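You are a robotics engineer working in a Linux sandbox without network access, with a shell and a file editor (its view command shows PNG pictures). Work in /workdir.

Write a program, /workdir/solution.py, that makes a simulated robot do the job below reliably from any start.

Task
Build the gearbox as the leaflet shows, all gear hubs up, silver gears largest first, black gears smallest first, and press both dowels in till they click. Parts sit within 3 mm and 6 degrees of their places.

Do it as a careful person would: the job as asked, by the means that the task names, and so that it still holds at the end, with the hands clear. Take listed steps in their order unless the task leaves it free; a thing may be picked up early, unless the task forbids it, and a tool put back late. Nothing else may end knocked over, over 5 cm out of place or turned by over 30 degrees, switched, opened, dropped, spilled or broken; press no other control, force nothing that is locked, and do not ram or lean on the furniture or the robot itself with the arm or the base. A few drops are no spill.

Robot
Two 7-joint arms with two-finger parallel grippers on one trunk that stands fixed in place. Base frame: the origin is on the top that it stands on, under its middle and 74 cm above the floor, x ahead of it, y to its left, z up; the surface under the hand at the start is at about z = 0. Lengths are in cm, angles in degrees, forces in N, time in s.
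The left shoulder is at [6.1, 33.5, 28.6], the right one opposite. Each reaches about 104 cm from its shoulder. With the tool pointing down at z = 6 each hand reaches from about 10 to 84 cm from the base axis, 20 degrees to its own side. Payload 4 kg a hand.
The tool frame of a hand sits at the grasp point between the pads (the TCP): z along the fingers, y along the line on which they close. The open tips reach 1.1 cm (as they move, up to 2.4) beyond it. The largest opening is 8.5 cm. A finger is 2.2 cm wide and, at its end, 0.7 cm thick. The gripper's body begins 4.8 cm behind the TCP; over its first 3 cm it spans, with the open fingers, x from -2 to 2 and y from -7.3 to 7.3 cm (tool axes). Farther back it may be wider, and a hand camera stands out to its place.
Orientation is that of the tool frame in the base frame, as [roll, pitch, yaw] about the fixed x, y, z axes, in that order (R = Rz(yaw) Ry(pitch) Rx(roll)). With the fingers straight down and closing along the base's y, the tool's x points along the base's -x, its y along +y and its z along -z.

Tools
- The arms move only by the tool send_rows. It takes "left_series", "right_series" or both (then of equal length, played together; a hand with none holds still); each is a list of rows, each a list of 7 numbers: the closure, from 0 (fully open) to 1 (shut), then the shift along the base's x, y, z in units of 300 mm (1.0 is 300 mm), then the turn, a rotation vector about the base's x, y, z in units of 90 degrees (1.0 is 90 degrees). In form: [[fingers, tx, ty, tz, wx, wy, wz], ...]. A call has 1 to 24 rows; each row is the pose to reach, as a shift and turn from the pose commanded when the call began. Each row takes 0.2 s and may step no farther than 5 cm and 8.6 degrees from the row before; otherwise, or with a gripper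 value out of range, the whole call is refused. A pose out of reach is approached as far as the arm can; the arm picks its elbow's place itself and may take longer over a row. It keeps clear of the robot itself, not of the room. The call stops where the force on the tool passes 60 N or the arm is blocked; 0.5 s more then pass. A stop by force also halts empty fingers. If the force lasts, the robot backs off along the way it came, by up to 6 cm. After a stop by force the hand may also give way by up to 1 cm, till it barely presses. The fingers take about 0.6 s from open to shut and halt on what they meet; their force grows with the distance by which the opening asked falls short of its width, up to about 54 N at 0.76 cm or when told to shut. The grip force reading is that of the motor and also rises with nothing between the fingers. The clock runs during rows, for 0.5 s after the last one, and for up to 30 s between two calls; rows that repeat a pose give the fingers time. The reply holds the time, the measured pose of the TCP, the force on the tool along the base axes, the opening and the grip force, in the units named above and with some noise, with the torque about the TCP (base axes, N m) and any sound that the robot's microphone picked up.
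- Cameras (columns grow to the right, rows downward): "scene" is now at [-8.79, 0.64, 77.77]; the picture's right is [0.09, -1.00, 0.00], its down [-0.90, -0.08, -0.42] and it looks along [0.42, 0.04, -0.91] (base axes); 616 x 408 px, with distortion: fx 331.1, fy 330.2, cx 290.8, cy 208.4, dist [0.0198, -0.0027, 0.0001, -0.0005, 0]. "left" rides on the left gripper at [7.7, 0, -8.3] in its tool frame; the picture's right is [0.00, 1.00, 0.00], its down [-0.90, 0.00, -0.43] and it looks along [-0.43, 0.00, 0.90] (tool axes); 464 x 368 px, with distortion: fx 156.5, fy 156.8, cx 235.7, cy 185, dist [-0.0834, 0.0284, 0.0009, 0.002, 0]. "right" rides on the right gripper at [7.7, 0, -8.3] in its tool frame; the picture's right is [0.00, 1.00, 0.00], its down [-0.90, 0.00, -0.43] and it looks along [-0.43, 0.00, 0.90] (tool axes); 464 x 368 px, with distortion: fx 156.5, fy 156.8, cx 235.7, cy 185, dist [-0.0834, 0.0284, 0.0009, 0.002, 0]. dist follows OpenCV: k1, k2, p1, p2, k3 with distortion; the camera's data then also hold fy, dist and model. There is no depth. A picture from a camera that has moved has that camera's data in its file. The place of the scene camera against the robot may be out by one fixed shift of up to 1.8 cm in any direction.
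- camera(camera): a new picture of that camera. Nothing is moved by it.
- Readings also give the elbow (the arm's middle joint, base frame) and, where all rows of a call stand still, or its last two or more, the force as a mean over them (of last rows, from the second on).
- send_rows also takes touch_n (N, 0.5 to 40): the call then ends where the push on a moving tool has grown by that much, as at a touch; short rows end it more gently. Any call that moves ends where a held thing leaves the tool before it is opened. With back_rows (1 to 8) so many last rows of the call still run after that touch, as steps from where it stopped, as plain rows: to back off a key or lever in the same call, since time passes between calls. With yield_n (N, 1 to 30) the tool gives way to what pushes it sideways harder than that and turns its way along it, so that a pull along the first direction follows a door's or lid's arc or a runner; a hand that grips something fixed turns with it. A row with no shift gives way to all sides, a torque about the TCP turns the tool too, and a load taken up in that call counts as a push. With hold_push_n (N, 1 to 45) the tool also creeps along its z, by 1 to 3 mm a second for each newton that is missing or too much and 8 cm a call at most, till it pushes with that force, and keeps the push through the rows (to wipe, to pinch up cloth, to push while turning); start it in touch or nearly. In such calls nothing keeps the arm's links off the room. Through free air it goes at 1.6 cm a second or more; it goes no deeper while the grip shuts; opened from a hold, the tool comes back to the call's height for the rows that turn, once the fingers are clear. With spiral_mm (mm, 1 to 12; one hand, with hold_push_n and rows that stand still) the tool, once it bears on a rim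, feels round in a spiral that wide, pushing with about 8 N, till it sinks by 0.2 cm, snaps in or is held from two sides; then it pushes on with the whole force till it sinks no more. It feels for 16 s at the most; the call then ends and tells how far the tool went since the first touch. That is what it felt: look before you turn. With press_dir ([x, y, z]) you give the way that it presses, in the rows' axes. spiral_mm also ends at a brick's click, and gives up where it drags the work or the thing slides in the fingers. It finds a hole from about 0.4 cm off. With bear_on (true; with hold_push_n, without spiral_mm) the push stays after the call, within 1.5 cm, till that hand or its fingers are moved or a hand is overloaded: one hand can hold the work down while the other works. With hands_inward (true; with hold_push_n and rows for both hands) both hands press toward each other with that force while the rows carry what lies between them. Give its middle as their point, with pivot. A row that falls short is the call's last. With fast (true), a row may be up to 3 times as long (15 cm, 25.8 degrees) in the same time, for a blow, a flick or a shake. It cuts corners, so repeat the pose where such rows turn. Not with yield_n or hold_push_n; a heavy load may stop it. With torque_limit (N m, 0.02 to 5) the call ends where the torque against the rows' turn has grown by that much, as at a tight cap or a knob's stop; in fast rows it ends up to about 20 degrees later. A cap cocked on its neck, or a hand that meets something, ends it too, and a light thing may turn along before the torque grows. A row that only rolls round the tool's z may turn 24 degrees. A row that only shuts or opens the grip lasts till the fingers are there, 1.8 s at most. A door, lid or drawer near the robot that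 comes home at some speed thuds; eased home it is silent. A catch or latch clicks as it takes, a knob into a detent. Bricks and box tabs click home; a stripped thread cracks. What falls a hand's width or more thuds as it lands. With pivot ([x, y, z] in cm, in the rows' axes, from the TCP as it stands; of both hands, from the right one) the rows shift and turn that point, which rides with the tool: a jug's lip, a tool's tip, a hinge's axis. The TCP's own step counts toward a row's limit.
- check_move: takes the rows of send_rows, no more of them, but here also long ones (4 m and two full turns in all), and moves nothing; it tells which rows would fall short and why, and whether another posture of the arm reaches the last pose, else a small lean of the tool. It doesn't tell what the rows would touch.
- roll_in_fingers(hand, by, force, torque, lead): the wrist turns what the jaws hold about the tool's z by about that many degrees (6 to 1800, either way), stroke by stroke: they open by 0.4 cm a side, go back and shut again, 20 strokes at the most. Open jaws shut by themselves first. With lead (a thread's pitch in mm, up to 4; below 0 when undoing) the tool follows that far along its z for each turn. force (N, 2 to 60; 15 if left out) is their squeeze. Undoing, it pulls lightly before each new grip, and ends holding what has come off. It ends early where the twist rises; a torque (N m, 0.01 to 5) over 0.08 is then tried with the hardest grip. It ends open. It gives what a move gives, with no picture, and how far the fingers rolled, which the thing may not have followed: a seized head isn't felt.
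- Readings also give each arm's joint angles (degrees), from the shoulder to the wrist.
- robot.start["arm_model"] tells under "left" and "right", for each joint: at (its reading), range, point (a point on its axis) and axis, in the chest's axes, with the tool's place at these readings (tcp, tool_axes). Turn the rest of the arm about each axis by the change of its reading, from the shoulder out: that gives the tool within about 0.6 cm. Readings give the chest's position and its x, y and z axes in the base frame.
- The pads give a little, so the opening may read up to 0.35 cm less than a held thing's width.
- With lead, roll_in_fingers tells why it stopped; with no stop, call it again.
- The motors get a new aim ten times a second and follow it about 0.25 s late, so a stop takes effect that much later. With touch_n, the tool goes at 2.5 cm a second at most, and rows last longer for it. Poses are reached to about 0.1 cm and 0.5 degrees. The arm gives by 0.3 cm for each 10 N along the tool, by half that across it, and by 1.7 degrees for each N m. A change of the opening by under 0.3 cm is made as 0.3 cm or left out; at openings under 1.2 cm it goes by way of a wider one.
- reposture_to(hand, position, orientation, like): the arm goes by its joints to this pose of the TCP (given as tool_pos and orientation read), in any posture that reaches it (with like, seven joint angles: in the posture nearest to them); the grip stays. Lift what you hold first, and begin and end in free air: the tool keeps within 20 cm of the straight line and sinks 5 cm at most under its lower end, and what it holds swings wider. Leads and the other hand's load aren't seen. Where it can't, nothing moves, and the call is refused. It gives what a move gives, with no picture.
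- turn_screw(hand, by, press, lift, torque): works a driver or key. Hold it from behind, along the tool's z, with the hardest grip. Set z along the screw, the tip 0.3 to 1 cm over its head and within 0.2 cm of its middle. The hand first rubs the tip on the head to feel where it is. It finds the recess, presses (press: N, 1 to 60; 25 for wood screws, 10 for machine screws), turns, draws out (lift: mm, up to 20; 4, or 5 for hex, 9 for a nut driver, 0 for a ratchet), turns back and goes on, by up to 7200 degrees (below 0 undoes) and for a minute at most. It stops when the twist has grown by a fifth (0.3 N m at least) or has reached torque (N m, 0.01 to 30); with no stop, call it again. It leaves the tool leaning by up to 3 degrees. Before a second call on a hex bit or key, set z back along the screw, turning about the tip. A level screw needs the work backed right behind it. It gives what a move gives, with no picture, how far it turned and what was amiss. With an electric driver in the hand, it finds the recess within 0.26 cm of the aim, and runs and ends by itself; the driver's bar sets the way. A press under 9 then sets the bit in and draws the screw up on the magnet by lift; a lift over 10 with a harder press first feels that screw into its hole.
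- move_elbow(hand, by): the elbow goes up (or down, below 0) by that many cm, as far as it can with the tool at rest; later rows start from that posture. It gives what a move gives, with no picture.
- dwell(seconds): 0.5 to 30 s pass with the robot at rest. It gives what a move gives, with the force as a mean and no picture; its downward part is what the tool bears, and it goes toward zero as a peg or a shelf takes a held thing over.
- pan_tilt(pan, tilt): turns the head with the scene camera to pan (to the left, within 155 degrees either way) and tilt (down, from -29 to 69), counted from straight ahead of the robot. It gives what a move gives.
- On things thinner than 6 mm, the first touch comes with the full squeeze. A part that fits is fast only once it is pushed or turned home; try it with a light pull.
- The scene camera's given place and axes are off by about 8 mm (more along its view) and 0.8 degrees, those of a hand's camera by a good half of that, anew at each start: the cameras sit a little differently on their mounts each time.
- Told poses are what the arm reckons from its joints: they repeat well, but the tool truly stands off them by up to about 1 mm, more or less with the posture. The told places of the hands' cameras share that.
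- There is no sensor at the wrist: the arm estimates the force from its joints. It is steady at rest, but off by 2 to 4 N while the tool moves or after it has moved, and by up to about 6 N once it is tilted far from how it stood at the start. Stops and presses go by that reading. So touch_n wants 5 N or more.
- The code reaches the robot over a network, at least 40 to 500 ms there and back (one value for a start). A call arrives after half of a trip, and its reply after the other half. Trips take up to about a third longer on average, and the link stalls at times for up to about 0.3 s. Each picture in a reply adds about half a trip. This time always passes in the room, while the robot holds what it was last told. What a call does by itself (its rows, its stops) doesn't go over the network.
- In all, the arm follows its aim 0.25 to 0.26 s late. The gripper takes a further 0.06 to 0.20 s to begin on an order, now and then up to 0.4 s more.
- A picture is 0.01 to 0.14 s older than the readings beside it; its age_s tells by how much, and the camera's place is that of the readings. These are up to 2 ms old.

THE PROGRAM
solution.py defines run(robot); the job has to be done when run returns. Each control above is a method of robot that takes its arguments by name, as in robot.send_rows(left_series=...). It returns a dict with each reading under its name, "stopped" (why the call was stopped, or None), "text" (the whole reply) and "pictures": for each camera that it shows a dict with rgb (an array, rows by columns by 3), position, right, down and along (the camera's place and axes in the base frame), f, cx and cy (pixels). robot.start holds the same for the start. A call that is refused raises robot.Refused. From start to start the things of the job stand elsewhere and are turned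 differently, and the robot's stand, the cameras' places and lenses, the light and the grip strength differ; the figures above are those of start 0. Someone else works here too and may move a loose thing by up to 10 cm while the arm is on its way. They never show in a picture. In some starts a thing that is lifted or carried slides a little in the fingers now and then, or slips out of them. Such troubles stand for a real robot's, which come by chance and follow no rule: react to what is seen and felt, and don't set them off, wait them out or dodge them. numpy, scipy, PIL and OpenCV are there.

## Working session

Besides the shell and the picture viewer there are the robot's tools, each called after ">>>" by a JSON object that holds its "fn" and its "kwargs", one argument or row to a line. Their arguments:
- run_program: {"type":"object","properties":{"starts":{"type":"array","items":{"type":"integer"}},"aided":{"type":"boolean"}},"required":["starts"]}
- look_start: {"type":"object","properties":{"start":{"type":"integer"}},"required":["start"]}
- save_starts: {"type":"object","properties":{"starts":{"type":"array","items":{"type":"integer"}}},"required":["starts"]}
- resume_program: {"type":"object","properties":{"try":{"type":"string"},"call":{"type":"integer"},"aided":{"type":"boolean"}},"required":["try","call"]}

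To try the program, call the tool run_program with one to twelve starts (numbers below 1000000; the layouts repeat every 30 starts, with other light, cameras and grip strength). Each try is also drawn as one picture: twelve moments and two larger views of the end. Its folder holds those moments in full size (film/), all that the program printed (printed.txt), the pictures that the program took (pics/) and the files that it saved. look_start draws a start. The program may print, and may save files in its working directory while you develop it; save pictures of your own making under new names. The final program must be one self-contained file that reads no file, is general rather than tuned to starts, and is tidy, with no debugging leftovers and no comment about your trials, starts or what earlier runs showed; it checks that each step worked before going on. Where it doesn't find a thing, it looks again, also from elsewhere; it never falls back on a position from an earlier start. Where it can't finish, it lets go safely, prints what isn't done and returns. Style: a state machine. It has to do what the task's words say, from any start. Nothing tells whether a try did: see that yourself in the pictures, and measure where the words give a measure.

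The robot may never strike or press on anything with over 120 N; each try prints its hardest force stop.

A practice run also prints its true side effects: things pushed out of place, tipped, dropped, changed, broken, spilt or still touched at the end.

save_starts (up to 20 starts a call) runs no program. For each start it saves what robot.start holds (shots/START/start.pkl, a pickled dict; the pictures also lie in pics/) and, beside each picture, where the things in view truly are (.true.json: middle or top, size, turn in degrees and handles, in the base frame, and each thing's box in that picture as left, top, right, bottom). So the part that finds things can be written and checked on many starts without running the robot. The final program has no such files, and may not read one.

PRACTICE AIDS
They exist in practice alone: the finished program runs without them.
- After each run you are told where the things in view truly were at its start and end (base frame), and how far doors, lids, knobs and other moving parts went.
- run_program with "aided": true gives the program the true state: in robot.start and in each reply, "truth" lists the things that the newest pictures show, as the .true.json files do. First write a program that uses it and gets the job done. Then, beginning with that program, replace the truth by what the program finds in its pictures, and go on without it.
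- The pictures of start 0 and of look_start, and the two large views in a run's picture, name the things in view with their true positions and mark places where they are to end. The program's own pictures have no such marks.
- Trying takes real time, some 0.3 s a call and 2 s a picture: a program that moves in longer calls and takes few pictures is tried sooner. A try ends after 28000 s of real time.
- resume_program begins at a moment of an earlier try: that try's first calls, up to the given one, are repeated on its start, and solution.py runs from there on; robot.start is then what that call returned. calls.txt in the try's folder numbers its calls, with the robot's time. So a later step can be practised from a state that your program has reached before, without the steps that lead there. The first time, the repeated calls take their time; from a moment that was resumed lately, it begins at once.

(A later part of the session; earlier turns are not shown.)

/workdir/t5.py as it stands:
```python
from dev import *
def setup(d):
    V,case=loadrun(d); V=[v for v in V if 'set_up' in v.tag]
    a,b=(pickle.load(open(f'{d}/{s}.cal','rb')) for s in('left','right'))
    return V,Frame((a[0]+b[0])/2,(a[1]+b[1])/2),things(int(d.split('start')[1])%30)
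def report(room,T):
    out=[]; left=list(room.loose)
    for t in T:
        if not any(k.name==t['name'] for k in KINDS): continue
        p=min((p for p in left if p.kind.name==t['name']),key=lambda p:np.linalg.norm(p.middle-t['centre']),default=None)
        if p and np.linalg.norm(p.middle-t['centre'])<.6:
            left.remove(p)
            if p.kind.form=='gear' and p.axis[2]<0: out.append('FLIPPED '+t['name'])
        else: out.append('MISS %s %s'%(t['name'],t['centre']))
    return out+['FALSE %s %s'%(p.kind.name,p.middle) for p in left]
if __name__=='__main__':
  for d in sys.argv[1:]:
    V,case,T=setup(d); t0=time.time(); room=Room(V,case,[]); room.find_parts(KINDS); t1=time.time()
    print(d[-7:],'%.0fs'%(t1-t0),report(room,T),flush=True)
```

```bash
cd /workdir; cat src/f_plan.py; cat tp.py
```

```text
# ---------------------------------------------------------------- planning

YAWS = range(0, 360, 15)
LEANS = (0, 12, -12, 24, -24, 34, -34)
ROLLS = (0, 10, -10, 20, -20, 30, -30)


@dataclass
class Grip:
    """A way for an arm to hold a part: the part in the tool's axes, its width, and the opening for coming at it."""
    arm: Arm
    held: Part
    width: float
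    opening: float

    @property
    def lean(self):
        """The lean of the hand at which the part stands upright."""
        return heading((-self.held.axis[2], -self.held.axis[0]))

    @property
    def endwise(self):
        return abs(self.held.axis[1]) > 0.5

    @property
    def hand(self):
        """Points on the hand with the fingers open and with them shut on the part."""
        return np.concatenate([hand_points(self.opening), hand_points(round(self.width, 1))])

    @property
    def laden(self):
        """Points on the shut hand and on the part in it."""
        return np.concatenate([hand_points(round(self.width, 1)), self.held.skin(0.7)])

    @property
    def part(self):
        return self.held.in_base(self.arm.pose)

    def pose(self, part, axes):
        """The hand's pose with these axes that brings what it holds to the given part's place."""
        return part.middle - axes @ self.held.middle, axes

    def hover(self, part, axes):
        """The pose from which the hand comes down on the part."""
        pose = self.pose(part, axes)
        return raised(pose, 1.6 + part.skin()[:, 2].max() - placed(self.hand, pose)[:, 2].min())


def pinches(part, cramped=False):
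    """Where the fingertips can close on a part: the point, the width there, the yaws, leans and rolls that suit, and a cost."""
    kind, up = part.kind, part.axis * np.sign(part.axis[2] + 1e-6)
    yaws = YAWS if abs(part.axis[2]) > 0.97 else (heading(part.axis), heading(-part.axis))
    rolls = ROLLS if cramped else (0,)
    if not kind.is_rod:
        yield part.at(0.5) - up * 0.38, 2 * kind.radius, (yaws, LEANS, [0]), 0.0
        if kind.form == "gear" and part.axis[2] > 0.9:
            yield part.at(1.08), 2 * kind.discs[1][0], (yaws, [0], [0]), 4.0
    elif abs(part.axis[2]) > 0.7:
        top = part.middle + up * kind.length / 2
        yield top - up * (1.6 if kind.form == "shaft" else 0.9), 2 * kind.discs[-1][0], (yaws, LEANS, [0]), 0.0
    elif kind.form == "shaft":
        for share in (0.45, 0.6, 0.3)[:1 + 2 * cramped]:
            yield (part.at(max(kind.discs[1][1] + 1.45, share * kind.length)) - UP * 0.7, 2 * kind.discs[2][0],
                   (yaws, LEANS, rolls), abs(share - 0.45) * 10)
    else:
        yield part.at(0.05) - UP * 0.48, 2 * kind.radius, (yaws, LEANS if cramped else [0], rolls), 0.0
        yield part.middle - UP * 0.48, 2 * kind.radius, (yaws, LEANS, rolls), 0.0
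        for aside in (-0.6, 0, 0.6):
            yield (part.middle - UP * 0.4 + aside * unit(np.cross(UP, part.axis)), kind.length,
                   (np.add(yaws, 90), LEANS, [0]), 1.0 + abs(aside))


def pinching(arm, part, point, width, axes, play, sidelong=0.0):
    """The grip that has the fingertips at the point, and comes at it with so much play."""
    return Grip(arm, part.in_tool((point - axes @ (sidelong, 0, tip_reach(width)), axes)), width, round(width + play, 1))


def grips(arm, part, heights, cramped):
    """Every way in which the arm can take the part where it is: the cost, the grip and the hand's axes."""
    on_end = abs(part.axis[2]) > 0.7
    ways = [part] + [part.flipped()] * part.kind.is_even
    play = 0.7 if cramped else 1.4 if part.kind.is_rod else 1.0
    for way in [max(ways, key=lambda way: way.axis[2])] if on_end else ways:
        for point, width, angles, cost in pinches(way, cramped):
            for yaw, lean, roll in lattice(*angles):
                axes = facing(yaw, lean, roll)
                sidelong = 0.0 if part.kind.is_rod and on_end else float(np.clip(lean / 40, -0.5, 0.5))
                grip = pinching(arm, way, point + (axes[:, 2] + UP) * 0.48 * (roll != 0) * (1, 1, 0), width, axes, play, sidelong)
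                pose = grip.pose(way, axes)
                effort = arm.effort(pose, raised(pose, 6)) + 0.05 * max(-arm.sign * point[1], 0)
                if effort == math.inf:
                    continue
                hand = placed(grip.hand, pose)
                lift = max(0.0, 0.11 - heights.headroom(hand))
                if lift < 0.4:
                    grip.held = way.in_tool(raised(pose, lift))
                    yield cost + effort + (abs(lean) + abs(roll)) / 15 + 4 * lift + heights.tightness(hand + UP * lift), grip, axes


def seating(grip, seat, heights):
    """The best way to bring the held part to its seat: the cost, the hand's axes, and how far short it has to stop."""
    best, most = (math.inf, None, 0), {"gear": 2.0, "ring": 1.5, "bearing": 0.6}.get(seat.kind.form, 0.2)
    if grip.endwise or abs(grip.lean) > 45:
        return best
    for yaw in YAWS:
        pose = grip.pose(seat, facing(yaw, grip.lean))
        effort = grip.arm.effort(pose, raised(pose, 16 - seat.foot[2]))
        if effort < math.inf:
            hand = placed(grip.hand, pose)
            short = max(0.0, 0.01 - heights.headroom(hand))
            cost = effort + 0.5 * short + heights.tightness(hand + UP * short)
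            if short < most and cost < best[0]:
                best = cost, pose[1], short
    return best


def pressing(arm, top, gap, heights):
    """The pose in which the fingertips, this far apart, bear on a point with the most room around the hand."""
    def cost(pose):
        turning = Rotation.from_matrix(pose[1] @ arm.axes.T).magnitude()
        return arm.effort(pose, raised(pose, 6)) + heights.tightness(placed(hand_points(gap), pose)) + 0.5 * turning

    return min(((top + UP * tip_reach(gap), facing(yaw)) for yaw in YAWS), key=cost)


def setting_down(grip, arms, spots, heights):
    """The pose that brings the held part to rest on one of the spots, where it can well be taken again."""
    rests = (0, 90, -90) if grip.held.kind.is_rod else (0, 180)
    lean = 0 if grip.endwise else min((wrap(grip.lean - rest) for rest in rests), key=abs)
    options = []
    for spot in spots:
        for axes in (facing(yaw, lean) for yaw in YAWS):
            pose = spot - axes @ grip.held.middle, axes
            pose = raised(pose, -placed(grip.laden, pose)[:, 2].min())
            axis = axes @ grip.held.axis
            ends = [axis] + [-axis] * (grip.held.kind.form == "dowel") if abs(axis[2]) < 0.7 else [(-1, 0)]
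            retaking = [(pose[0], facing(heading(end))) for end in ends]
            cost = grip.arm.effort(pose, raised(pose, 8)) + min(arm.effort(each) for arm in arms for each in retaking)
            if cost < math.inf:
                options.append((cost + 0.02 * apart(spot, grip.arm.position)
                                + heights.tightness(placed(grip.hand, raised(pose, 0.2))), pose))
    if not options:
        raise Mishap("there is no place to put it down")
    return min(options, key=lambda option: option[0])[1]


def can_hand_over(grip):
    """Whether the other hand can take the part from this grip and have it upright."""
    kind = grip.held.kind
    if kind.is_rod:
        return not grip.endwise and abs(grip.lean - 90) < 22 and grip.held.at(kind.length)[0] < -2.1
    return kind.form == "gear" and abs(grip.lean) > 150


def meetings(grip, taker, heights):
    """Places for a handover, the best first: the cost, the giver's pose, the taker's grip and its axes."""
    giver, kind, found = grip.arm, grip.held.kind, []
    upright = standing(kind, (0, 0, 0))
    point, width, *_ = list(pinches(upright))[-1]
    taking = pinching(taker, upright, point, width, facing(0), play=2.0)
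    tipped = 0 if kind.is_rod else 90
    lean = wrap(grip.lean - tipped)
    for x, y, z, aside in lattice(range(14, 43, 7), range(-24, 25, 8), (15, 19, 24), range(-60, 61, 15)):
        yaw = aside - 90 * giver.sign
        giving = np.array([x, y, z]) - facing(yaw, lean) @ grip.held.middle, facing(yaw, lean)
        cost = giver.effort(giving, backed(giving, 5))
        if cost < math.inf:
            part = grip.held.in_base(giving)
            cost += 0.15 * z + 3 * over_case(giver.case, part.middle, margin=4) + heights.tightness(placed(grip.hand, giving))
            for axes in (facing(yaw + by, tipped) for by in ((-90, 90) if kind.is_rod else (180,))):
                pose = taking.pose(part, axes)
                total = cost + taker.effort(pose, backed(pose, 5)) + heights.tightness(placed(taking.hand, pose))
                found += [(total, giving, taking, axes)] * bool(total < math.inf)
    return sorted(found, key=lambda meeting: meeting[0])


def over_case(case, points, margin=0.5):
    local = case.to_local(points)[..., :2]
    return ((local > np.min(PLATE, 0) - margin) & (local < np.max(PLATE, 0) + margin)).all(-1)


def route(arm, start, goal, points, heights, loaded):
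    """The best clear way between two poses, as its cost and its poses; a load is kept low, and beside the case."""
    best, ends = (math.inf, None), (start[0][2], goal[0][2])
    for bulge in (0, 6, -6, 12, -12):
        level_way = arm.arc(raised(start, -ends[0]), raised(goal, -ends[1]), bulge, fineness=3)
        swept = np.array([placed(points, pose) for pose in level_way])
        track = np.array([position for position, _ in level_way])
        length = np.linalg.norm(np.diff(track, axis=0), axis=1) @ (1 + 8 * loaded * over_case(arm.case, track[1:]))
        for level, caution in ((3, 0.0), (1, 3.0)):
            z = max(0.8 - heights.headroom(swept, level), min(ends) if loaded else min(max(ends), 20))
            way = [raised(pose, z) for pose in level_way[::3]]
            cost = caution + 0.15 * (max(z - ends[0], 0) + max(z - ends[1], 0)) + 0.03 * length + arm.effort(*way[1:])
            if cost < best[0]:
                best = cost, way[:1] + way + way[-1:] + [goal]
    return best
from t5 import *
class FR:
    class Refused(Exception): pass
def mkjob(V,case):
    R=FR(); R.start=dict(V[-1].state); J=Job(R); J.room=Room(V,case,J.fitted)
    for a in J.arms: a.case=case; a.aim=a.pose=a.station(*PARK); a.position,a.axes=a.pose
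    return J
def show(J,part):
    for cramped in(False,True):
        t0=time.time(); plan=J.best_grip(part,cramped)
        if plan:
            g,ax=plan; h=J.room.heights(without=[part.kind]); po=g.arm.polar(g.pose(part,ax))
            return print('   cramped' if cramped else '   ',g.arm.side,'w',g.width,'yaw %.0f lean %.0f roll %.0f'%(wrap(po[3]+po[0]-180),po[4],po[5]),'held',g.held.middle,'tight %.1f'%h.tightness(placed(g.hand,g.pose(part,ax))),J.after(g,h),'%.0fs'%(time.time()-t0))
    print('    NONE')
if __name__=='__main__':
  k=KINDS[15]
  for d,c,ax in (('027_start96',(28.87,-11.92,1.75),(.98,.08,-.2)),('027_start113',(29.81,-6.2,1.42),(.99,.13,0)),('027_start118',(33,-22.25,1.42),(1,-.06,0)),('027_start119',(34.83,-11.85,1.42),(1,.07,0)),('021_start64',(45,-33,.6),None),('021_start70',(42,-5,.6),None)):
    V,case,T=setup('runs/'+d); J=mkjob(V,case); J.room.find_parts(KINDS)
    if ax is None: p=min(J.room.loose,key=lambda p:apart(p.middle,c)); p=replace(p,kind=k)
    else: ax=unit(np.array(ax,float)); p=Part(k,np.array(c)-ax*1.2,ax)
    J.room.loose=[p]; J.fitted+=KINDS[:15]; print(d,p.middle); show(J,p)
```

```bash
cd /workdir; cat src/g_job.py
```

```text
# ---------------------------------------------------------------- the job

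# Stations of the left hand as x, y, z, yaw and lean; the right hand's are their mirror images.
PARK = (30, 58, 32, 215, 0)
CASE_LOOKS = [(24, 2, 30, 180, 0), (30, 12, 32, 180, 0), (20, -8, 32, 160, 0)]
TOUR = [(11, 8, 22, 100, 20), (26, 2, 22, 180, 0), (44, 12, 22, 180, 0), (48, 40, 22, 115, 0), (22, 33, 22, 180, 25),
        (30, 52, 22, 215, 0), (10, 58, 22, 260, 25)]
MOST_TRIES = 7
# How deep a part has gone in once it has found its way, and once it stays there by itself.
BITES = {"shaft": (0.4, 1.5), "gear": (0.4, 0.8), "ring": (0.4, 0.8), "bearing": (0.25, 0.35), "dowel": (0.05, 0.25)}
# The push that tight parts get when they seem to be home.
FIRM = {"bearing": 40, "dowel": 48}

State = Enum("State", "SET_UP SURVEY SEARCH CHOOSE PICK HAND_OVER SET_ASIDE INSERT PRESS RECOVER FINISH END")


class Job:
    """The state machine: each state is a method that returns the next state."""

    def __init__(self, robot):
        self.robot = robot
        self.arms = [Arm(robot, "left"), Arm(robot, "right")]
        self.arms[0].other, self.arms[1].other = self.arms[::-1]
        self.room = None
        self.first_views = []
        self.fitted = []
        self.kind = None        # the part in work,
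        self.grip = None        # how it is or will be held,
        self.axes = None        # and the hand's axes for taking it
        self.tries = Counter()
        self.bad_grips = []
        self.distrusted = []    # parts that were not where a survey had them

    def run(self):
        state = State.SET_UP
        while state is not State.END:
            try:
                state = getattr(self, state.name.lower())()
            except (Mishap, self.robot.Refused) as trouble:
                print(f"{state.name} {self.kind.name if self.kind else ''}: {trouble}")
                self.tries[self.kind] += 1
                state = State.END if state is State.FINISH else State.RECOVER
        undone = [f"{kind.name} ({kind.place})" for kind in KINDS if kind not in self.fitted]
        print("Not fitted: " + ", ".join(undone) if undone else "The gearbox is built.")

    # ---- moving about

    def travel(self, arm, goal, avoiding=np.zeros((0, 3))):
        """Moves the hand, with what it holds, to a pose by a clear way."""
        points = self.grip.laden if arm.loaded else hand_points(round(arm.gap, 1))
        heights = self.room.heights(also=np.r_[avoiding, placed(hand_points(WIDEST), arm.other.pose)])
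        way = route(arm, arm.aim, goal, points, heights, arm.loaded)[1]
        if way is None:
            raise Mishap(f"no clear way for the {arm.side} arm")
        arm.raise_elbow()
        arm.settle(way)

    def park(self, arm):
        if np.linalg.norm(arm.position - arm.station(*PARK)[0]) > 1:
            self.travel(arm, arm.station(*PARK))

    def look_from(self, arm, pose):
        arm.follow(arm.arc(arm.aim, pose), hold=3)
        return arm.look()

    def tour(self, arm, case):
        """Pictures from above all that stands on the arm's side of the table; the arm ends parked."""
        arm.rise_to(22)
        arm.grip(0)
        arm.raise_elbow()
        poses = [arm.station(*station) for station in TOUR]
        poses[3:3] = [(case.to_base((x - MOUNT[0], 5 + 21 * arm.sign, 22)), facing(180)) for x in (-5, 9)]
        views = [self.look_from(arm, pose) for pose in poses]
        arm.follow(arm.arc(arm.aim, arm.station(*PARK)))
        return views

    # ---- finding things

    def set_up(self):
        """Finds the case, and from its marks how each hand's camera truly sits."""
        for arm in self.arms:
            arm.shift(UP * (36 - arm.position[2]))
            arm.reposture(arm.station(*PARK))
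        views = []
        for arm in self.arms:
            arm.grip(0)
            for station in CASE_LOOKS:
                high = [self.look_from(arm, arm.station(*station))]
                score, case = find_case(high[0])
                if score > 0.08:
                    break
            else:
                raise Mishap("the case is not in sight")
            close = []
            for z, yaw in ((22, 180), (13, 195), (12, 90), (13, 20), (22, 90)):
                axes = facing(yaw * arm.sign)
                (high if z > 20 else close).append(self.look_from(arm, (case.to_base((0, 3, z)) - 4 * axes[:, 0], axes)))
            around = self.tour(arm, case)
            case, correction, _ = calibrate(high, case, np.zeros(6))
            for _ in range(2):
                case, correction, miss = calibrate(high + close + around, case, correction)
            if miss > 0.5:
                raise Mishap(f"the {arm.side} camera's pictures of the case do not agree")
            arm.case, arm.correction = case, correction
            views += high + close + around
        self.first_views = views
        self.map_room(views)
        return State.SEARCH

    def survey(self):
        arms = sorted(self.arms, key=lambda arm: -np.linalg.norm(arm.position - arm.station(*PARK)[0]))
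        self.park(arms[1])
        self.map_room([view for arm in arms for view in self.tour(arm, arm.case)])
        return State.SEARCH

    def map_room(self, views):
        left, right = (arm.case for arm in self.arms)
        self.room = Room(views, Frame((left.origin + right.origin) / 2, (left.yaw + right.yaw) / 2), self.fitted)
        self.room.find_parts([kind for kind in KINDS if kind not in self.fitted], self.distrusted)

    def search(self):
        """Goes to look closely at a part that has given trouble, and wherever one that the survey has missed may be."""
        if part := self.room.part(self.kind):
            self.room.loose.remove(part)
            self.room.verify(part, self.look_around(part))
        for kind in KINDS:
            if kind not in self.fitted and not self.room.part(kind):
                for guess in self.room.suspects(kind, self.first_views * (self.tries[kind] > 0)):
                    if self.room.verify(guess, self.look_around(guess)):
                        break
        return State.CHOOSE

    def look_around(self, part):
        """Close pictures of a part from up to three sides."""
        heights, others = self.room.heights(also=part.skin()), self.room.heights()
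        options = {arm: [] for arm in self.arms}
        for arm in self.arms:
            for yaw in YAWS:
                pose = part.middle + UP * (3 + part.kind.radius + part.kind.length / 2), facing(yaw)
                pose = raised(pose, max(0.0, 1 - heights.headroom(placed(hand_points(0), pose), level=2)))
                eye = placed(MOUNT, pose)
                cost = arm.effort(pose) + 0.2 * pose[0][2] + 5 * others.hides(part.middle, eye)
                options[arm] += [(cost + 0.05 * max(-arm.sign * pose[0][1], 0), yaw, pose)] * bool(cost < math.inf)
        arm = min(self.arms, key=lambda arm: sum(sorted([cost for cost, *_ in options[arm]] + [20] * 12)[:12]))
        chosen = {}
        for _, yaw, pose in sorted(options[arm], key=lambda option: option[0]):
            if len(chosen) < 3 and all(abs(wrap(yaw - other)) > 70 for other in chosen):
                chosen[yaw] = pose
        self.park(arm.other)
        arm.grip(0)
        views = []
        for pose in sorted(chosen.values(), key=lambda pose: arm.polar(pose)[3]):
            self.travel(arm, pose, avoiding=part.skin())
            views.append(arm.look())
        return views

    # ---- the states of one part

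    def due(self):
        """What is left of the leaflet's first unfinished step."""
        return next((left for step in STEPS if (left := [kind for kind in step if kind not in self.fitted])), [])

    def after(self, grip, heights):
        """What has to follow once the part is held so, and the cost of that."""
        if grip.held.kind not in self.due():
            return 0.0, State.SET_ASIDE
        cost = seating(grip, self.room.seat(grip.held.kind), heights)[0]
        return min([(cost, State.INSERT), (6.0 if can_hand_over(grip) else math.inf, State.HAND_OVER), (25.0, State.SET_ASIDE)],
                   key=lambda option: option[0])

    def best_grip(self, part, cramped):
        """The grip and the hand's axes for taking a part at the least cost, counting what follows; or None."""
        heights, later, options = self.room.heights(without=[part.kind]), {}, []
        for cost, grip, axes in (option for arm in self.arms for option in grips(arm, part, heights, cramped)):
            key = grip.arm, grip.endwise or round(grip.lean / 4), grip.width, can_hand_over(grip)
            if key not in later:
                later[key] = self.after(grip, heights)[0]
            failures = sum(arm is grip.arm and kind == part.kind and axes[:, 1] @ bad[:, 1] > 0.9
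                           for arm, kind, bad in self.bad_grips)
            options.append((cost + later[key] + 5 * failures, grip, axes))
        heights = self.room.heights()
        for _, grip, axes in sorted(options, key=lambda option: option[0]):
            if route(grip.arm, grip.arm.station(*PARK), grip.hover(part, axes), hand_points(grip.opening), heights, False)[1]:
                return grip, axes

    def choose(self):
        """Takes up a part that is due, or first whatever lies on it."""
        if not self.due():
            return State.FINISH
        for self.kind in sorted(self.due(), key=lambda kind: kind != self.kind):
            part = self.room.part(self.kind)
            for cramped in (False, True) if part else ():
                if plan := self.best_grip(self.room.uppermost(part), cramped):
                    self.grip, self.axes = plan
                    self.kind = self.grip.held.kind
                    return State.PICK
        raise Mishap("no finger room at it" if part else "it is not in sight")

    def pick(self):
        grip, arm, part = self.grip, self.grip.arm, self.room.part(self.kind)
        self.bad_grips.append((arm, self.kind, self.axes))
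        self.park(arm.other)
        arm.grip(grip.opening)
        self.travel(arm, grip.hover(part, self.axes))
        seen = self.room.confirm(part, arm.look())
        if seen is None:
            self.distrusted.append(part)
            raise Mishap("it is not where it was seen")
        if seen.axis @ part.axis < 0:
            self.room.loose[self.room.loose.index(part)] = seen
            self.tries[self.kind] += 1
            return State.CHOOSE
        axes = rot_z(wrap(heading(seen.axis) - heading(part.axis)) * (abs(part.axis[2]) < 0.97)) @ self.axes
        arm.go(raised(grip.hover(seen, axes), -0.5))
        if arm.feel(grip.pose(seen, axes)[0], touch=8):
            raise Mishap("the fingers met something on the way down")
        self.take_hold(grip)
        self.bad_grips.pop()
        self.room.loose.remove(part)
        return self.after(grip, self.room.heights())[1]

    def take_hold(self, grip):
        """Shuts the fingers and checks by their opening that they have the part."""
        grip.arm.grip(0)
        gap = grip.arm.gap
        if not -0.4 < gap - grip.width < 0.25 + 0.2 * grip.endwise:
            grip.arm.grip(max(grip.opening, gap + 1))
            raise Mishap(f"the fingers closed to {gap:.2f} cm, not to {grip.width:.2f}")
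        grip.arm.loaded = True

    def has_slid(self):
        """Whether the part sits elsewhere in the fingers than where it was taken."""
        arm, part = self.grip.arm, self.grip.part
        return arm.gap < self.grip.width - 0.5 or out_of_place(part, arm.look())

    def hand_over(self):
        """Stands a lying rod on end, or turns a gear over, by passing it to the other hand."""
        giver, taker, heights = self.grip.arm, self.grip.arm.other, self.room.heights()
        for _, giving, taking, axes in meetings(self.grip, taker, heights)[:40]:
            if route(giver, giver.aim, giving, self.grip.laden, heights, True)[1]:
                break
        else:
            return State.SET_ASIDE
        taker.grip(taking.opening)
        self.travel(giver, giving)
        if self.has_slid():
            return State.SET_ASIDE
        part = self.grip.part
        pose = taking.pose(part.moved(taker.case.to_base(giver.case.to_local(part.middle)) - part.middle), axes)
        self.travel(taker, backed(pose, 10))
        try:
            giver.go(giver.aim)
            taker.go(backed(pose, 2.5))
            if taker.feel(pose[0], touch=8):
                raise Mishap("the hands met")
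            self.take_hold(taking)
        except Mishap:
            taker.go(backed(pose, 10))
            self.park(taker)
            raise
        giver.grip(self.grip.opening + 0.8)
        self.grip = taking
        giver.go(backed(giving, 6))
        self.park(giver)
        return State.SET_ASIDE

    def set_aside(self):
        """Brings the part down on a free place. An upright shaft is gauged there; all else is let go and taken anew."""
        grip, arm, kind = self.grip, self.grip.arm, self.kind
        self.tries[kind] += 0.5
        self.park(arm.other)
        pose = setting_down(grip, self.arms, self.room.free_spots(), self.room.heights())
        self.travel(arm, raised(pose, 2))
        touched = arm.feel_down(pose[0][2] - 1.5, touch=8)
        if touched and kind.form == "shaft" and grip.part.axis[2] > 0.9:
            grip.held = gauge(grip.part, arm.look()).in_tool(arm.pose)
            if self.tries[kind] < MOST_TRIES and self.after(grip, self.room.heights())[1] is State.INSERT:
                return State.INSERT
            yaw = heading(-arm.axes[:, 0])
            arm.go(grip.pose(standing(kind, grip.part.foot), facing(yaw, grip.lean)), hold=3)
        self.room.loose.append(at_rest(grip.part))
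        arm.grip(grip.opening)
        arm.rise_to(grip.hover(grip.part, arm.axes)[0][2])
        return State.CHOOSE if self.tries[kind] < MOST_TRIES else State.FINISH

    def gate(self, above, heights):
        """The pose beside the case from which the held part is best brought in over its seat."""
        arm, laden, options = self.grip.arm, self.grip.laden, []
        for side in (-11.5, 11.5):
            beside = above[0] + rot_z(arm.case.yaw)[:, 0] * (side - PLACES[self.kind.place][0]), above[1]
            cost, way = route(arm, beside, above, laden, heights, True)
            if way:
                options.append((cost + route(arm, arm.aim, way[0], laden, heights, True)[0], way[0]))
        return min(options, key=lambda option: option[0], default=(0, above))[1]

    def insert(self):
        """Lowers the part onto its shaft or into its bore, and lets go once it has taken."""
        grip, arm, kind = self.grip, self.grip.arm, self.kind
        seat, heights = self.room.seat(kind, arm.case), self.room.heights()
        _, axes, short = seating(grip, seat, heights)
        seated = grip.pose(seat, axes)
        entering, home = raised(seated, kind.entry - kind.seated), seated[0][2] + (short or -0.5)
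        self.travel(arm, self.gate(raised(entering, 1.4), heights))
        if self.tries[kind] < MOST_TRIES - 2 and self.has_slid():
            return State.SET_ASIDE
        self.travel(arm, raised(entering, 1.4))

        def depth():
            return entering[0][2] - arm.position[2]

        bite, hold = BITES[kind.form]
        try:
            touched = arm.feel_down(home, touch=8)
            if -0.3 < depth() < bite:
                arm.feel_round()
            if depth() > bite and arm.position[2] > seated[0][2] + short + 0.2:
                touched = arm.feel_down(home, touch=22)
        except Dropped:
            if depth() < -0.4:
                raise
            return State.PRESS
        there = touched and abs(arm.position[2] - seated[0][2]) < 0.25
        if not there and (depth() < hold or kind.form == "shaft"):
            reached = depth()
            arm.rise_to(entering[0][2] + 1.4)
            raise Mishap(f"it goes in by {reached:.2f} cm only")
        if not there or kind.form in ("bearing", "dowel"):
            return State.PRESS
        arm.grip(grip.opening)
        arm.rise_to(entering[0][2] + 3)
        self.fitted.append(kind)
        return State.CHOOSE

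    def press(self):
        """Lets go, pushes the part home with the fingertips, and feels that it is there."""
        arm, kind = self.grip.arm, self.kind
        gap = 0.0 if kind.is_rod else 1.6
        around = self.room.heights(without=[shaft for shaft in STEPS[0] if shaft.place == kind.place])
        home = pressing(arm, self.room.seat(kind, arm.case).at(kind.length), gap, around)
        rise = kind.entry - kind.seated
        arm.grip(self.grip.opening)
        arm.rise_to(max(home[0][2] + rise + 1.6, arm.position[2] + 2))
        arm.grip(gap)
        self.travel(arm, raised(home, rise + 1.5))

        def proud():
            return arm.position[2] - home[0][2]

        clicked = False
        if arm.feel_down(home[0][2] - 0.5, touch=8) and proud() < rise - 0.1:
            while not clicked and proud() > -0.4 and arm.force[2] < (FIRM.get(kind.form, -9) if proud() < 0.2 else 50):
                arm.shift(at_height(0.012 * arm.force, -0.35 if arm.force[2] < 20 else -0.18), hold=2)
                clicked = kind.form == "dowel" and "snap" in arm.text
        standing_out = proud()
        arm.rise_to(home[0][2] + rise + 1.5)
        if abs(standing_out) > 0.3:
            raise Mishap(f"it is felt {standing_out:.2f} cm above its place")
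        self.fitted.append(kind)
        return State.CHOOSE

    # ---- trouble and the end

    def recover(self):
        if any(arm.loaded for arm in self.arms):
            return State.SET_ASIDE if self.tries[self.kind] < MOST_TRIES + 2 else State.FINISH
        if self.grip and self.grip.arm.gap < self.grip.opening - 0.3:
            self.grip.arm.grip(self.grip.opening)
        if self.tries[self.kind] >= MOST_TRIES:
            return State.FINISH
        return State.SURVEY if self.room else State.SET_UP

    def finish(self):
        for arm in self.arms:
            if arm.loaded:
                arm.feel_down(0, touch=8)
                arm.grip(self.grip.opening)
        for arm in self.arms if self.room else []:
            self.park(arm)
        return State.END


def run(robot):
    Job(robot).run()
```

```bash
cd /workdir; cat src/e_room.py
```

```text
# ---------------------------------------------------------------- the table

CELL, CORNER = 0.2, np.array([-12.0, -80.0])
GRID = lattice(CORNER[0] + CELL * np.arange(480), CORNER[1] + CELL * np.arange(800), [0]).reshape(480, 800, 3)
TALL = 27.0
# Brightness, red over green and green over blue (as logarithms, balanced on the mat), and how much these vary.
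TINTS = {"silver": ((-0.7, 0.0, 0.07), (0.45, 0.06, 0.08)), "black": ((-1.65, -0.03, 0.05), (0.55, 0.07, 0.12)),
         "brass": ((-1.1, 0.25, 0.75), (0.4, 0.12, 0.2)), "orange": ((-0.95, 0.45, 0.24), (0.35, 0.16, 0.15))}
# The side of an upright shaft mirrors the table, which shifts its tint by so much.
MIRRORING = {"silver": (-0.7, 0.05, 0.19), "black": (-0.45, -0.05, 0.05), "brass": (-0.75, -0.05, 0.28)}


def cells(points):
    index = np.round((points[..., :2] - CORNER) / CELL).astype(int)
    return np.clip(index[..., 0], 0, GRID.shape[0] - 1), np.clip(index[..., 1], 0, GRID.shape[1] - 1)


def footprint(frame, outline):
    corners = frame.to_base([(x, y, 0) for x, y, *_ in outline])
    drawn = np.round((corners[:, :2] - CORNER)[:, ::-1] / CELL * 16).astype(np.int32)
    return cv2.fillPoly(np.zeros(GRID.shape[:2], np.uint8), [drawn], 1, shift=4)


def disc(radius):
    reach = np.arange(-round(radius / CELL), round(radius / CELL) + 1) * CELL
    return (np.hypot(*np.meshgrid(reach, reach)) < radius + CELL / 2).astype(np.uint8)


def rectangle(length, width):
    return [(x * length / 2, y * width / 2) for x, y in ((-1, -1), (1, -1), (1, 1), (-1, 1))]


def section(views, z, images=None):
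    """For each cell at this height, the least that any picture shows there: of unlikeness to the mat, or of the images."""
    least = np.full(GRID.shape[:2], 9, np.float32)
    for view, image in zip(views, images or [view.oddness for view in views]):
        near = np.linalg.norm(GRID + UP * z - view.position, axis=-1) < 48
        points = GRID[near] + UP * z
        values = view.sample(image, view.project(points))
        least[near] = np.minimum(least[near], np.where(view.beside_hand(points), values, 9))
    return least


def changes(views, earlier):
    """The cells at the height of the case over which something has come since the earlier pictures."""
    pairs = [(view, old) for view in views for old in earlier
             if np.linalg.norm(view.position - old.position) < 0.3 and np.abs(view.axes - old.axes).max() < 0.01]
    images = []
    for view, old in pairs:
        new, before = (np.log(each.colour + 0.05) for each in (view, old))
        beyond = np.maximum(new - cv2.dilate(before, np.ones((3, 3))), cv2.erode(before, np.ones((3, 3))) - new)
        images.append(cv2.dilate(cv2.blur(beyond.max(2), (3, 3)), np.ones((5, 5))))
    return np.any([section([view for view, _ in pairs], z, images) > 0.08 for z in (3.5, 4.5, 5.5, 6.5)], 0)


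def find_rack(views):
    """The wooden rack's frame, or None."""
    solid = cv2.resize((section(views, RACK_SIZE[2]) > 0.4).astype(np.float32), None, fx=0.5, fy=0.5,
                       interpolation=cv2.INTER_AREA)
    around = lattice(*[np.arange(-32, 33) * 2 * CELL] * 2, [0]).reshape(65, 65, 3)
    best = (0.6, None)
    for yaw in range(0, 180, 2):
        outside = (np.abs(around @ rot_z(yaw))[..., :2] - np.array(RACK_SIZE[:2]) / 2).max(-1)
        inner, outer = (-1.2 < outside) & (outside < 0), (0 < outside) & (outside < 1.2)
        match = cv2.matchTemplate(solid, (inner / inner.sum() - outer / outer.sum()).astype(np.float32), cv2.TM_CCORR)
        _, score, _, (column, row) = cv2.minMaxLoc(match)
        if score > best[0]:
            best = score, Frame(GRID[2 * (row + 32), 2 * (column + 32)] + (CELL / 2, CELL / 2, 0), yaw)
    return best[1]


def face_points(part, eye):
    """Points on the part at which the eye sees its own colour."""
    kind = part.kind
    if kind.form == "shaft" or kind.form == "dowel" and abs(part.axis[2]) < 0.8:
        return np.array([part.at(height) for height in np.linspace(0.2, 0.95, 12) * kind.length])
    radii = (0.48,) if kind.is_rod else (0.95, max(kind.radius - 0.5, 1.1))
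    face = np.concatenate([circle(radius, kind.discs[0][1] * ((eye - part.middle) @ part.axis > 0)) for radius in radii])
    return part.foot + face @ np.array([*part.across(UP), part.axis])


def tone(part, view, shifts=np.zeros(3)):
    """The logarithm of the colour that a picture shows at the part's place, or at each of some shifted places."""
    points = face_points(part, view.position - shifts.reshape(-1, 3).mean(0)) + shifts[..., None, :]
    return np.log(np.median(view.sample(view.colour, view.project(points)), -2) + 0.02)


def off_tone(part, tones):
    """How far tones are from that of the part's kind; 0 where they may well be that."""
    due, spread = TINTS[part.kind.colour]
    off = tones @ np.array([(1 / 3, 1, 0), (1 / 3, -1, 1), (1 / 3, 0, -1)]) - due
    if part.kind.form == "shaft":
        off -= np.array(MIRRORING[part.kind.colour]) * part.axis[2] ** 2
    return np.linalg.norm(np.maximum(np.abs(off) - spread, 0) / (0.6, 0.15, 0.15), axis=-1)


def off_colour(part, views):
    return float(off_tone(part, np.median([tone(part, view) for view in views], 0)))


def mat_showing(part, views):
    """The share of the part's place at which some picture shows the bare mat."""
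    points = face_points(part, part.middle + 50 * UP)
    return float(np.any([(view.sample(view.oddness, view.project(points)) < 0.27) & ~view.behind_hand(points)
                         for view in views], 0).mean())


def freedoms_of(part, by, propped=False):
    """The ways in which a part at rest may be off its guessed place; one that is propped up may also be aslant."""
    on_end, angle = abs(part.axis[2]) > 0.97, 40 / part.kind.length + 2
    if propped:
        return on_table(by / 2) + [slide(UP, 0.4)] + [swivel(axis, min(angle, 15)) for axis in part.across(UP)]
    return on_table(by) + ([] if on_end else [swivel(UP, angle)])


def nearest_views(views, part, floor, count):
    """The nearest of the pictures that show all of a part, and of those first the ones with nothing in front of it."""
    points = np.array([part.at(share * part.kind.length) for share in (0.1, 0.5, 0.9)])
    showing = [view for view in views if view.beside_hand(points).all()]
    return sorted(showing, key=lambda view: np.linalg.norm(view.position - part.middle)
                  + 15 * floor.hides(points, view.position).sum())[:count]


def attitudes(kind, aslant):
    """The axes that a part can have when it rests level, or when it leans on something."""
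    step = min(math.degrees(0.4 / max(kind.length / 2, kind.radius)), 15) * (1 + aslant)
    tilts = np.arange(step, 180 - step / 2, step) if aslant else [0, 180] + [90 - kind.lying_slope] * kind.is_rod
    axes = [(rot_z(yaw) @ rot_y(tilt))[:, 2] for tilt in tilts
            for yaw in np.linspace(0, 360, 1 + round(360 / step * math.sin(math.radians(tilt))), endpoint=False)]
    return [axis for axis in axes if not kind.is_even or axis @ (0, 1e-3, 1) >= 0]


def oddity(part):
    """A cost for an attitude in which a part is seldom found."""
    return 0.15 * (part.kind.form == "dowel" or part.kind.length > 8) * part.axis[2] ** 2


class Room:
    """What stands where on the table, as a survey has shown it and as the work has changed it since."""

    def __init__(self, views, case, fitted):
        self.views, self.case, self.fitted = views, case, fitted
        self.rack = find_rack(views)
        low, middle, self.high = ((section(views, z) > 0.27).astype(np.uint8) for z in (1.0, 1.9, 8.0))
        self.solid = low | middle
        self.built = self.fixed = self.known_heights()
        self.loose = []

    def known_heights(self):
        """The heights of the case, the rack and the robot's own stand."""
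        case, rim = self.case, footprint(self.case, RIM)
        layers = [(footprint(case, PLATE), PLATE_Z), (rim, SEAT_Z), (cv2.morphologyEx(rim, cv2.MORPH_GRADIENT, disc(0.25)), RIM_Z),
                  (rim & (np.abs(case.to_local(GRID)[..., 1] - 7.2) < 0.3), RIM_Z)]
        layers += [(footprint(case, circle(0.68) + (*middle, 0)), z) for places, z in ((BOLTS, 1.4), (LUGS, RIM_Z))
                   for middle in places]
        layers += [(footprint(case, circle(1.04) + (*PLACES[name], 0)), BOSS_Z) for name in ("near boss", "far boss")]
        layers += [(footprint(Frame(np.array([6.0, y, 0]), 0), circle(4.8)), TALL) for y in (-33, 33)]
        layers.append((footprint(Frame(np.array([-3.0, 0, 0]), 0), rectangle(14, 7)), TALL))
        if self.rack:
            layers.append((footprint(self.rack, rectangle(*RACK_SIZE[:2])), RACK_SIZE[2]))
        heights = np.max([mask * z for mask, z in layers], 0).astype(np.float32)
        for hole in self.holes():
            heights[footprint(Frame(hole, 0), circle(0.9)) > 0] = hole[2]
        return heights

    def holes(self):
        """The bottoms of the rack's holes."""
        return [self.rack.to_base((x, 0, 0.7)) for x in (-8, -3, 3, 8) if self.rack]

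    def unexplained(self, margin=0.4):
        """The cells that are neither mat, case, rack nor a known part: of bulky things, of tall ones near them, and all."""
        known = self.heights(floor=self.built).bare
        rest = self.solid & ~cv2.dilate(((known > 0) & (known < TALL)).astype(np.uint8), disc(margin))
        bulky = cv2.morphologyEx(rest, cv2.MORPH_OPEN, np.ones((25, 25), np.uint8))
        tall = cv2.morphologyEx(rest & self.high, cv2.MORPH_OPEN, disc(1.2)) & cv2.dilate(bulky, disc(7))
        return cv2.dilate(bulky, disc(0.4)), cv2.dilate(tall, disc(1.0)), cv2.morphologyEx(rest, cv2.MORPH_OPEN, np.ones((2, 2), np.uint8))

    def map_bulk(self):
        """Adds the bulky things to the fixed heights; beyond the case, the leaflet leans back and the rest is tall."""
        bulky, local = np.any(self.unexplained()[:2], 0), self.case.to_local(GRID)
        beyond = bulky & (local[..., 0] > 10) & (np.abs(local[..., 1]) < 58)
        leaflet = beyond & beyond[GRID[:, 0, 0] < self.case.origin[0] + 30].any(0) & (np.abs(local[..., 1] - 4) < 32)
        heights = np.where(beyond, TALL, 4.0 * bulky)
        heights[leaflet] = np.minimum(1.8 * CELL * np.cumsum(leaflet, 0), TALL)[leaflet]
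        self.fixed = np.maximum(heights, self.built).astype(np.float32)

    def ring_guesses(self, kinds):
        """For each round thing on the mat, the ways in which a kind could be lying there and how ill its size fits."""
        bulky, _, rest = self.unexplained()
        rest = cv2.morphologyEx(rest & ~bulky, cv2.MORPH_CLOSE, disc(0.2))
        for outline in cv2.findContours(rest, cv2.RETR_EXTERNAL, cv2.CHAIN_APPROX_SIMPLE)[0]:
            cv2.fillPoly(rest, [outline], 1)
        while True:
            _, radius, _, (column, row) = cv2.minMaxLoc(cv2.distanceTransform(rest, cv2.DIST_L2, 0) * CELL)
            if radius < 1.15:
                return
            cv2.circle(rest, (column, row), round((radius + 0.35) / CELL), 0, -1)
            yield [(standing(kind, GRID[row, column]), 0.3 * max(abs(radius - 0.1 - kind.radius) - 0.1, 0))
                   for kind in kinds if abs(kind.radius - radius) < 0.8]

    def rod_guesses(self, kinds):
        """The same for the other small things on the mat, and for the rack's holes."""
        bulky, tall, rest = self.unexplained()
        count, labels = cv2.connectedComponents(cv2.morphologyEx(rest & ~bulky & ~tall, cv2.MORPH_CLOSE, disc(0.2)))
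        for points in (GRID[labels == label] for label in range(1, count)):
            if len(points) * CELL ** 2 < 0.4:
                continue
            along = np.linalg.svd(points - points.mean(0), full_matrices=False)[2][0]
            reach = (points - points.mean(0)) @ along
            middle, length = points.mean(0) + along * (reach.min() + reach.max()) / 2, np.ptp(reach)
            turns = {"shaft": (0, 180), "dowel": (0, 30, 60, 90, 120, 150)}
            yield ([(lying(kind, middle, heading(along) + by), 0.02 * abs(kind.length - length))
                    for kind in kinds if abs(kind.length - length) < 2.2 for by in turns[kind.form]]
                   + [(standing(kind, middle), 0.06 * (kind.form == "dowel") + 0.2 * (kind.length > 8)) for kind in kinds if length < 3.2])
        for hole in self.holes():
            yield [(standing(kind, hole), 0.0) for kind in kinds if kind.form == "shaft"]

    def judge(self, guess, floor, propped=False):
        """The guess fitted to the pictures, and how badly it matches them."""
        views = nearest_views(self.views, guess, floor, 5)
        if not views:
            return guess, math.inf
        part, score = fit(guess, views[:3], freedoms_of(guess, 0.8, propped), floor.hides)
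        if propped:
            part, score = fit(part, views[:4], freedoms_of(part, 0.8, propped), floor.hides)
        views = nearest_views(self.views, part, floor, 5) or views
        score *= min(sum(not floor.hides(part.middle, view.position) for view in views) / 2.3, 1)
        return part, 0.22 * off_colour(part, views[:3]) + 0.4 * mat_showing(part, views) + 0.6 * floor.sunk(part) - score

    def assign(self, kinds, guessing, distrusted):
        """Decides which of the things seen is which part."""
        things, floor = [], self.heights(floor=self.built)
        for guesses in guessing({replace(kind, place="") for kind in kinds}):
            best = {}
            for guess, misfit in guesses:
                part, cost = self.judge(guess, floor)
                cost += any(other.kind.name == part.kind.name and apart(other.middle, part.middle) < 1 for other in distrusted)
                if cost + misfit < best.get(part.kind.name, (None, 0.0))[1]:
                    best[part.kind.name] = part, cost + misfit
            things += [best] * bool(best)
        likeliest = [min(thing.values(), key=lambda option: option[1]) for thing in things]
        things = [thing for thing, (part, cost) in zip(things, likeliest) if not any(
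            less < cost and apart(part.middle, rival.middle) < rival.kind.radius + 0.3 for rival, less in likeliest)]
        costs = np.array([[thing.get(kind.name, (None, 0.0))[1] for thing in things] + [0.0] for kind in kinds])
        self.loose += [replace(things[j][kinds[i].name][0], kind=kinds[i])
                       for i, j in zip(*linear_sum_assignment(costs)) if costs[i, j] < -0.2]

    def find_parts(self, kinds, distrusted=()):
        for rods, guessing in ((False, self.ring_guesses), (True, self.rod_guesses)):
            if group := [kind for kind in kinds if kind.is_rod == rods]:
                self.assign(group, guessing, distrusted)
        self.map_bulk()

    def doubts(self, kind, floor, earlier):
        """For each cell, how unlikely it is to hide a part that does not show as a thing by itself."""
        bulky, tall, rest = self.unexplained(margin=0.2)
        odd = cv2.morphologyEx(rest & ~bulky & ~tall, cv2.MORPH_OPEN, np.ones((2, 2), np.uint8))
        places = [(cv2.dilate(odd, disc(max(kind.length / 3, kind.radius))), 0.0), (self.built == np.float32(PLATE_Z), 0.0),
                  (tall & ~bulky, 0.1), ((floor.bare > 0) & (floor.bare < 3), 0.15)]
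        if earlier:
            changed = cv2.dilate((changes(self.views, earlier) & (self.built > 3)).astype(np.uint8), disc(kind.radius - 0.4))
            places += [(changed & (floor.bare == self.built), 0.0), (changed, 0.1)]
        doubts = np.min([np.where(mask, doubt, math.inf) for mask, doubt in places], 0)
        doubts[(cv2.erode(self.solid, disc(0.2)) == 0) | (np.abs(GRID[..., :2] - (30, 0)) > (36, 64)).any(-1)] = math.inf
        return doubts

    def scan(self, kind, aslant, floor, doubts, highest):
        """The part laid in every way on whatever is at the likely cells, with how ill it matches the pictures there."""
        every = 1 if kind.form == "dowel" and not aslant else 2
        spots = GRID[::every, ::every][doubts[::every, ::every] < math.inf]
        patches = np.floor(spots / 7) @ (100, 1, 0)
        for here in (spots[patches == patch] for patch in np.unique(patches)):
            views = [view for view in self.views if view.beside_hand(here.mean(0) + UP * 2)]
            views = sorted(views, key=lambda view: np.linalg.norm(view.position - here.mean(0)))[:10]
            for axis in attitudes(kind, aslant):
                shape = Part(kind, -axis * kind.length / 2, axis)
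                skin = shape.skin(0.6) * (0.8, 0.8, 1)
                under = cells(here[:, None] + skin)
                middles = here + UP * (floor.bare[under] - skin[:, 2]).max(1, keepdims=True)
                middles = middles[(self.solid[under].mean(1) > 0.6) & (middles[:, 2] + skin[:, 2].min() < highest)
                                  & (np.ptp(floor.bare[under], axis=1) >= 0.3 * aslant)]
                total, count = np.zeros((2, len(middles)))
                for view in views:
                    showing = (count < 3) & view.beside_hand(middles) & ~floor.hides(middles - UP * 0.3, view.position)
                    if showing.any():
                        lines, is_edge = shape.pattern(view.position - middles[showing].mean(0))
                        total[showing] += (pattern_match(view, lines[:, 1::2] + middles[showing, None, None], is_edge, 0.5 + every / 2)
                                           - 0.22 * off_tone(shape, tone(shape, view, middles[showing])))
                        count += showing
                costs = doubts[cells(middles)] + oddity(shape) - total / (count + 0.3)
                yield from ((costs[i], shape.moved(middles[i])) for i in np.argsort(costs)[:8])

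    def suspects(self, kind, earlier=()):
        """Where a part may be that rests on or against something else; with earlier pictures, also in the case."""
        floor = self.heights(floor=self.built)
        doubts = self.doubts(kind, floor, earlier)
        for aslant in (False, True):
            guesses, judged = [], []
            for _, guess in sorted(self.scan(kind, aslant, floor, doubts, 15 if earlier else 3), key=lambda option: option[0]):
                if len(guesses) < 20 and all(np.linalg.norm(guess.middle - other.middle) > 0.6 for other in guesses):
                    guesses.append(guess)
                    part, cost = self.judge(guess, floor, aslant or floor.props(guess))
                    judged.append((cost + doubts[cells(guess.middle)] + oddity(guess), part))
            judged.sort(key=lambda option: option[0])
            distinct = [part for i, (cost, part) in enumerate(judged)
                        if cost < -0.15 and all(apart(part.middle, better.middle) > 1.5 for _, better in judged[:i])]
            yield from distinct[:3]

    def verify(self, guess, views):
        """Takes a suspected part into the room if close pictures bear it out."""
        self.views = self.views + views
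        floor = self.heights(floor=self.built)
        part, cost = min((self.judge(guess, floor, propped) for propped in (False, True)), key=lambda option: option[1])
        print('verify', guess.kind.name, guess.middle, part.middle, part.axis, cost)
        if cost < -0.25:
            self.loose.append(right_way_up(part, views))
            self.map_bulk()
        return cost < -0.25

    def part(self, kind):
        return next((part for part in self.loose if part.kind == kind), None)

    def uppermost(self, part):
        """The part itself, or the one that lies on it."""
        return next((other for other in self.loose if other.middle[2] > part.middle[2] + 0.7 and other.skin()[:, 2].min() > 0.5
                     and apart(other.middle, part.middle) < part.kind.radius + 0.3), part)

    def confirm(self, part, view):
        """The part's exact place in a close picture, or None where it is not there."""
        floor = self.heights(without=[part.kind], floor=self.built)
        if floor.hides(part.middle, view.position):
            return part
        near, far = (fit(part, [view], freedoms_of(part, by), floor.hides) for by in (0.35, 1.0))
        seen, score = far if far[1] > near[1] + 0.04 else near
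        print('confirm', part.kind.name, seen.middle - part.middle, '%.2f %.2f %.2f' % (score, off_colour(seen, [view]), mat_showing(seen, [view])))
        if score - 0.1 * off_colour(seen, [view]) - 0.1 * mat_showing(seen, [view]) > 0.15:
            return right_way_up(seen, [view], margin=0.05)

    def free_spots(self):
        """Places on the table with the most room around them."""
        room = cv2.distanceTransform((self.heights().bare == 0).astype(np.uint8), cv2.DIST_L2, 5) * CELL
        spots = lattice(range(22, 50, 3), range(-48, 49, 4), [0])
        return spots[np.argsort(-np.minimum(room[cells(spots)], 7) + 0.02 * np.abs(spots[:, 1]))[:16]]

    def seat(self, kind, case=None):
        """The part in its place in the case."""
        return Part(kind, (case or self.case).to_base((*PLACES[kind.place], kind.seated)), UP)

    def heights(self, without=(), also=np.zeros((0, 3)), floor=None):
        """The heights of all things but the kinds named, and of some more points."""
        heights = (self.fixed if floor is None else floor).copy()
        np.maximum.at(heights, cells(also), also[:, 2])
        for part in self.loose + [self.seat(kind) for kind in self.fitted]:
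            if part.kind not in without:
                skin = part.skin(0.18)
                np.maximum.at(heights, cells(skin), skin[:, 2])
        return Heights(heights)


class Heights:
    """How high things stand at each place, and so whether a hand is clear of them."""
    MARGINS = (0.2, 0.4, 0.8, 1.6)

    def __init__(self, heights):
        self.bare = heights
        self.grown = [cv2.dilate(heights, disc(margin)) for margin in self.MARGINS]

    def gaps(self, points, level):
        """How far each point could go straight down and still keep that level's margin."""
        below = self.grown[level][cells(points)]
        return points[..., 2] - below - (below > 0) * self.MARGINS[level] * 0.4

    def headroom(self, points, level=0):
        return float(self.gaps(points, level).min())

    def hides(self, points, eye):
        """Which points something stands in front of."""
        ray = points[..., None, :] + unit(eye - points)[..., None, :] * np.arange(0.6, 9, 0.4)[:, None]
        return (self.bare[cells(ray)] > ray[..., 2]).any(-1)

    def props(self, part):
        """Whether what a part rests on is uneven."""
        skin = part.skin(0.4)
        return np.ptp(self.bare[cells(skin[skin[:, 2] < skin[:, 2].min() + 0.2])]) > 0.3

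    def sunk(self, part):
        """The share of a part that would be inside other things."""
        skin = part.skin(0.4)
        return float((self.bare[cells(skin)] > skin[:, 2] + 0.3).mean())

    def tightness(self, points):
        """0 with ample room, more the closer the points come to anything, and infinite where they touch."""
        crowded = [(self.gaps(points, level) < 0).sum() for level in range(4)]
        return math.inf if crowded[0] else float(np.sqrt(crowded[1:]) @ (0.6, 0.2, 0.05))
```

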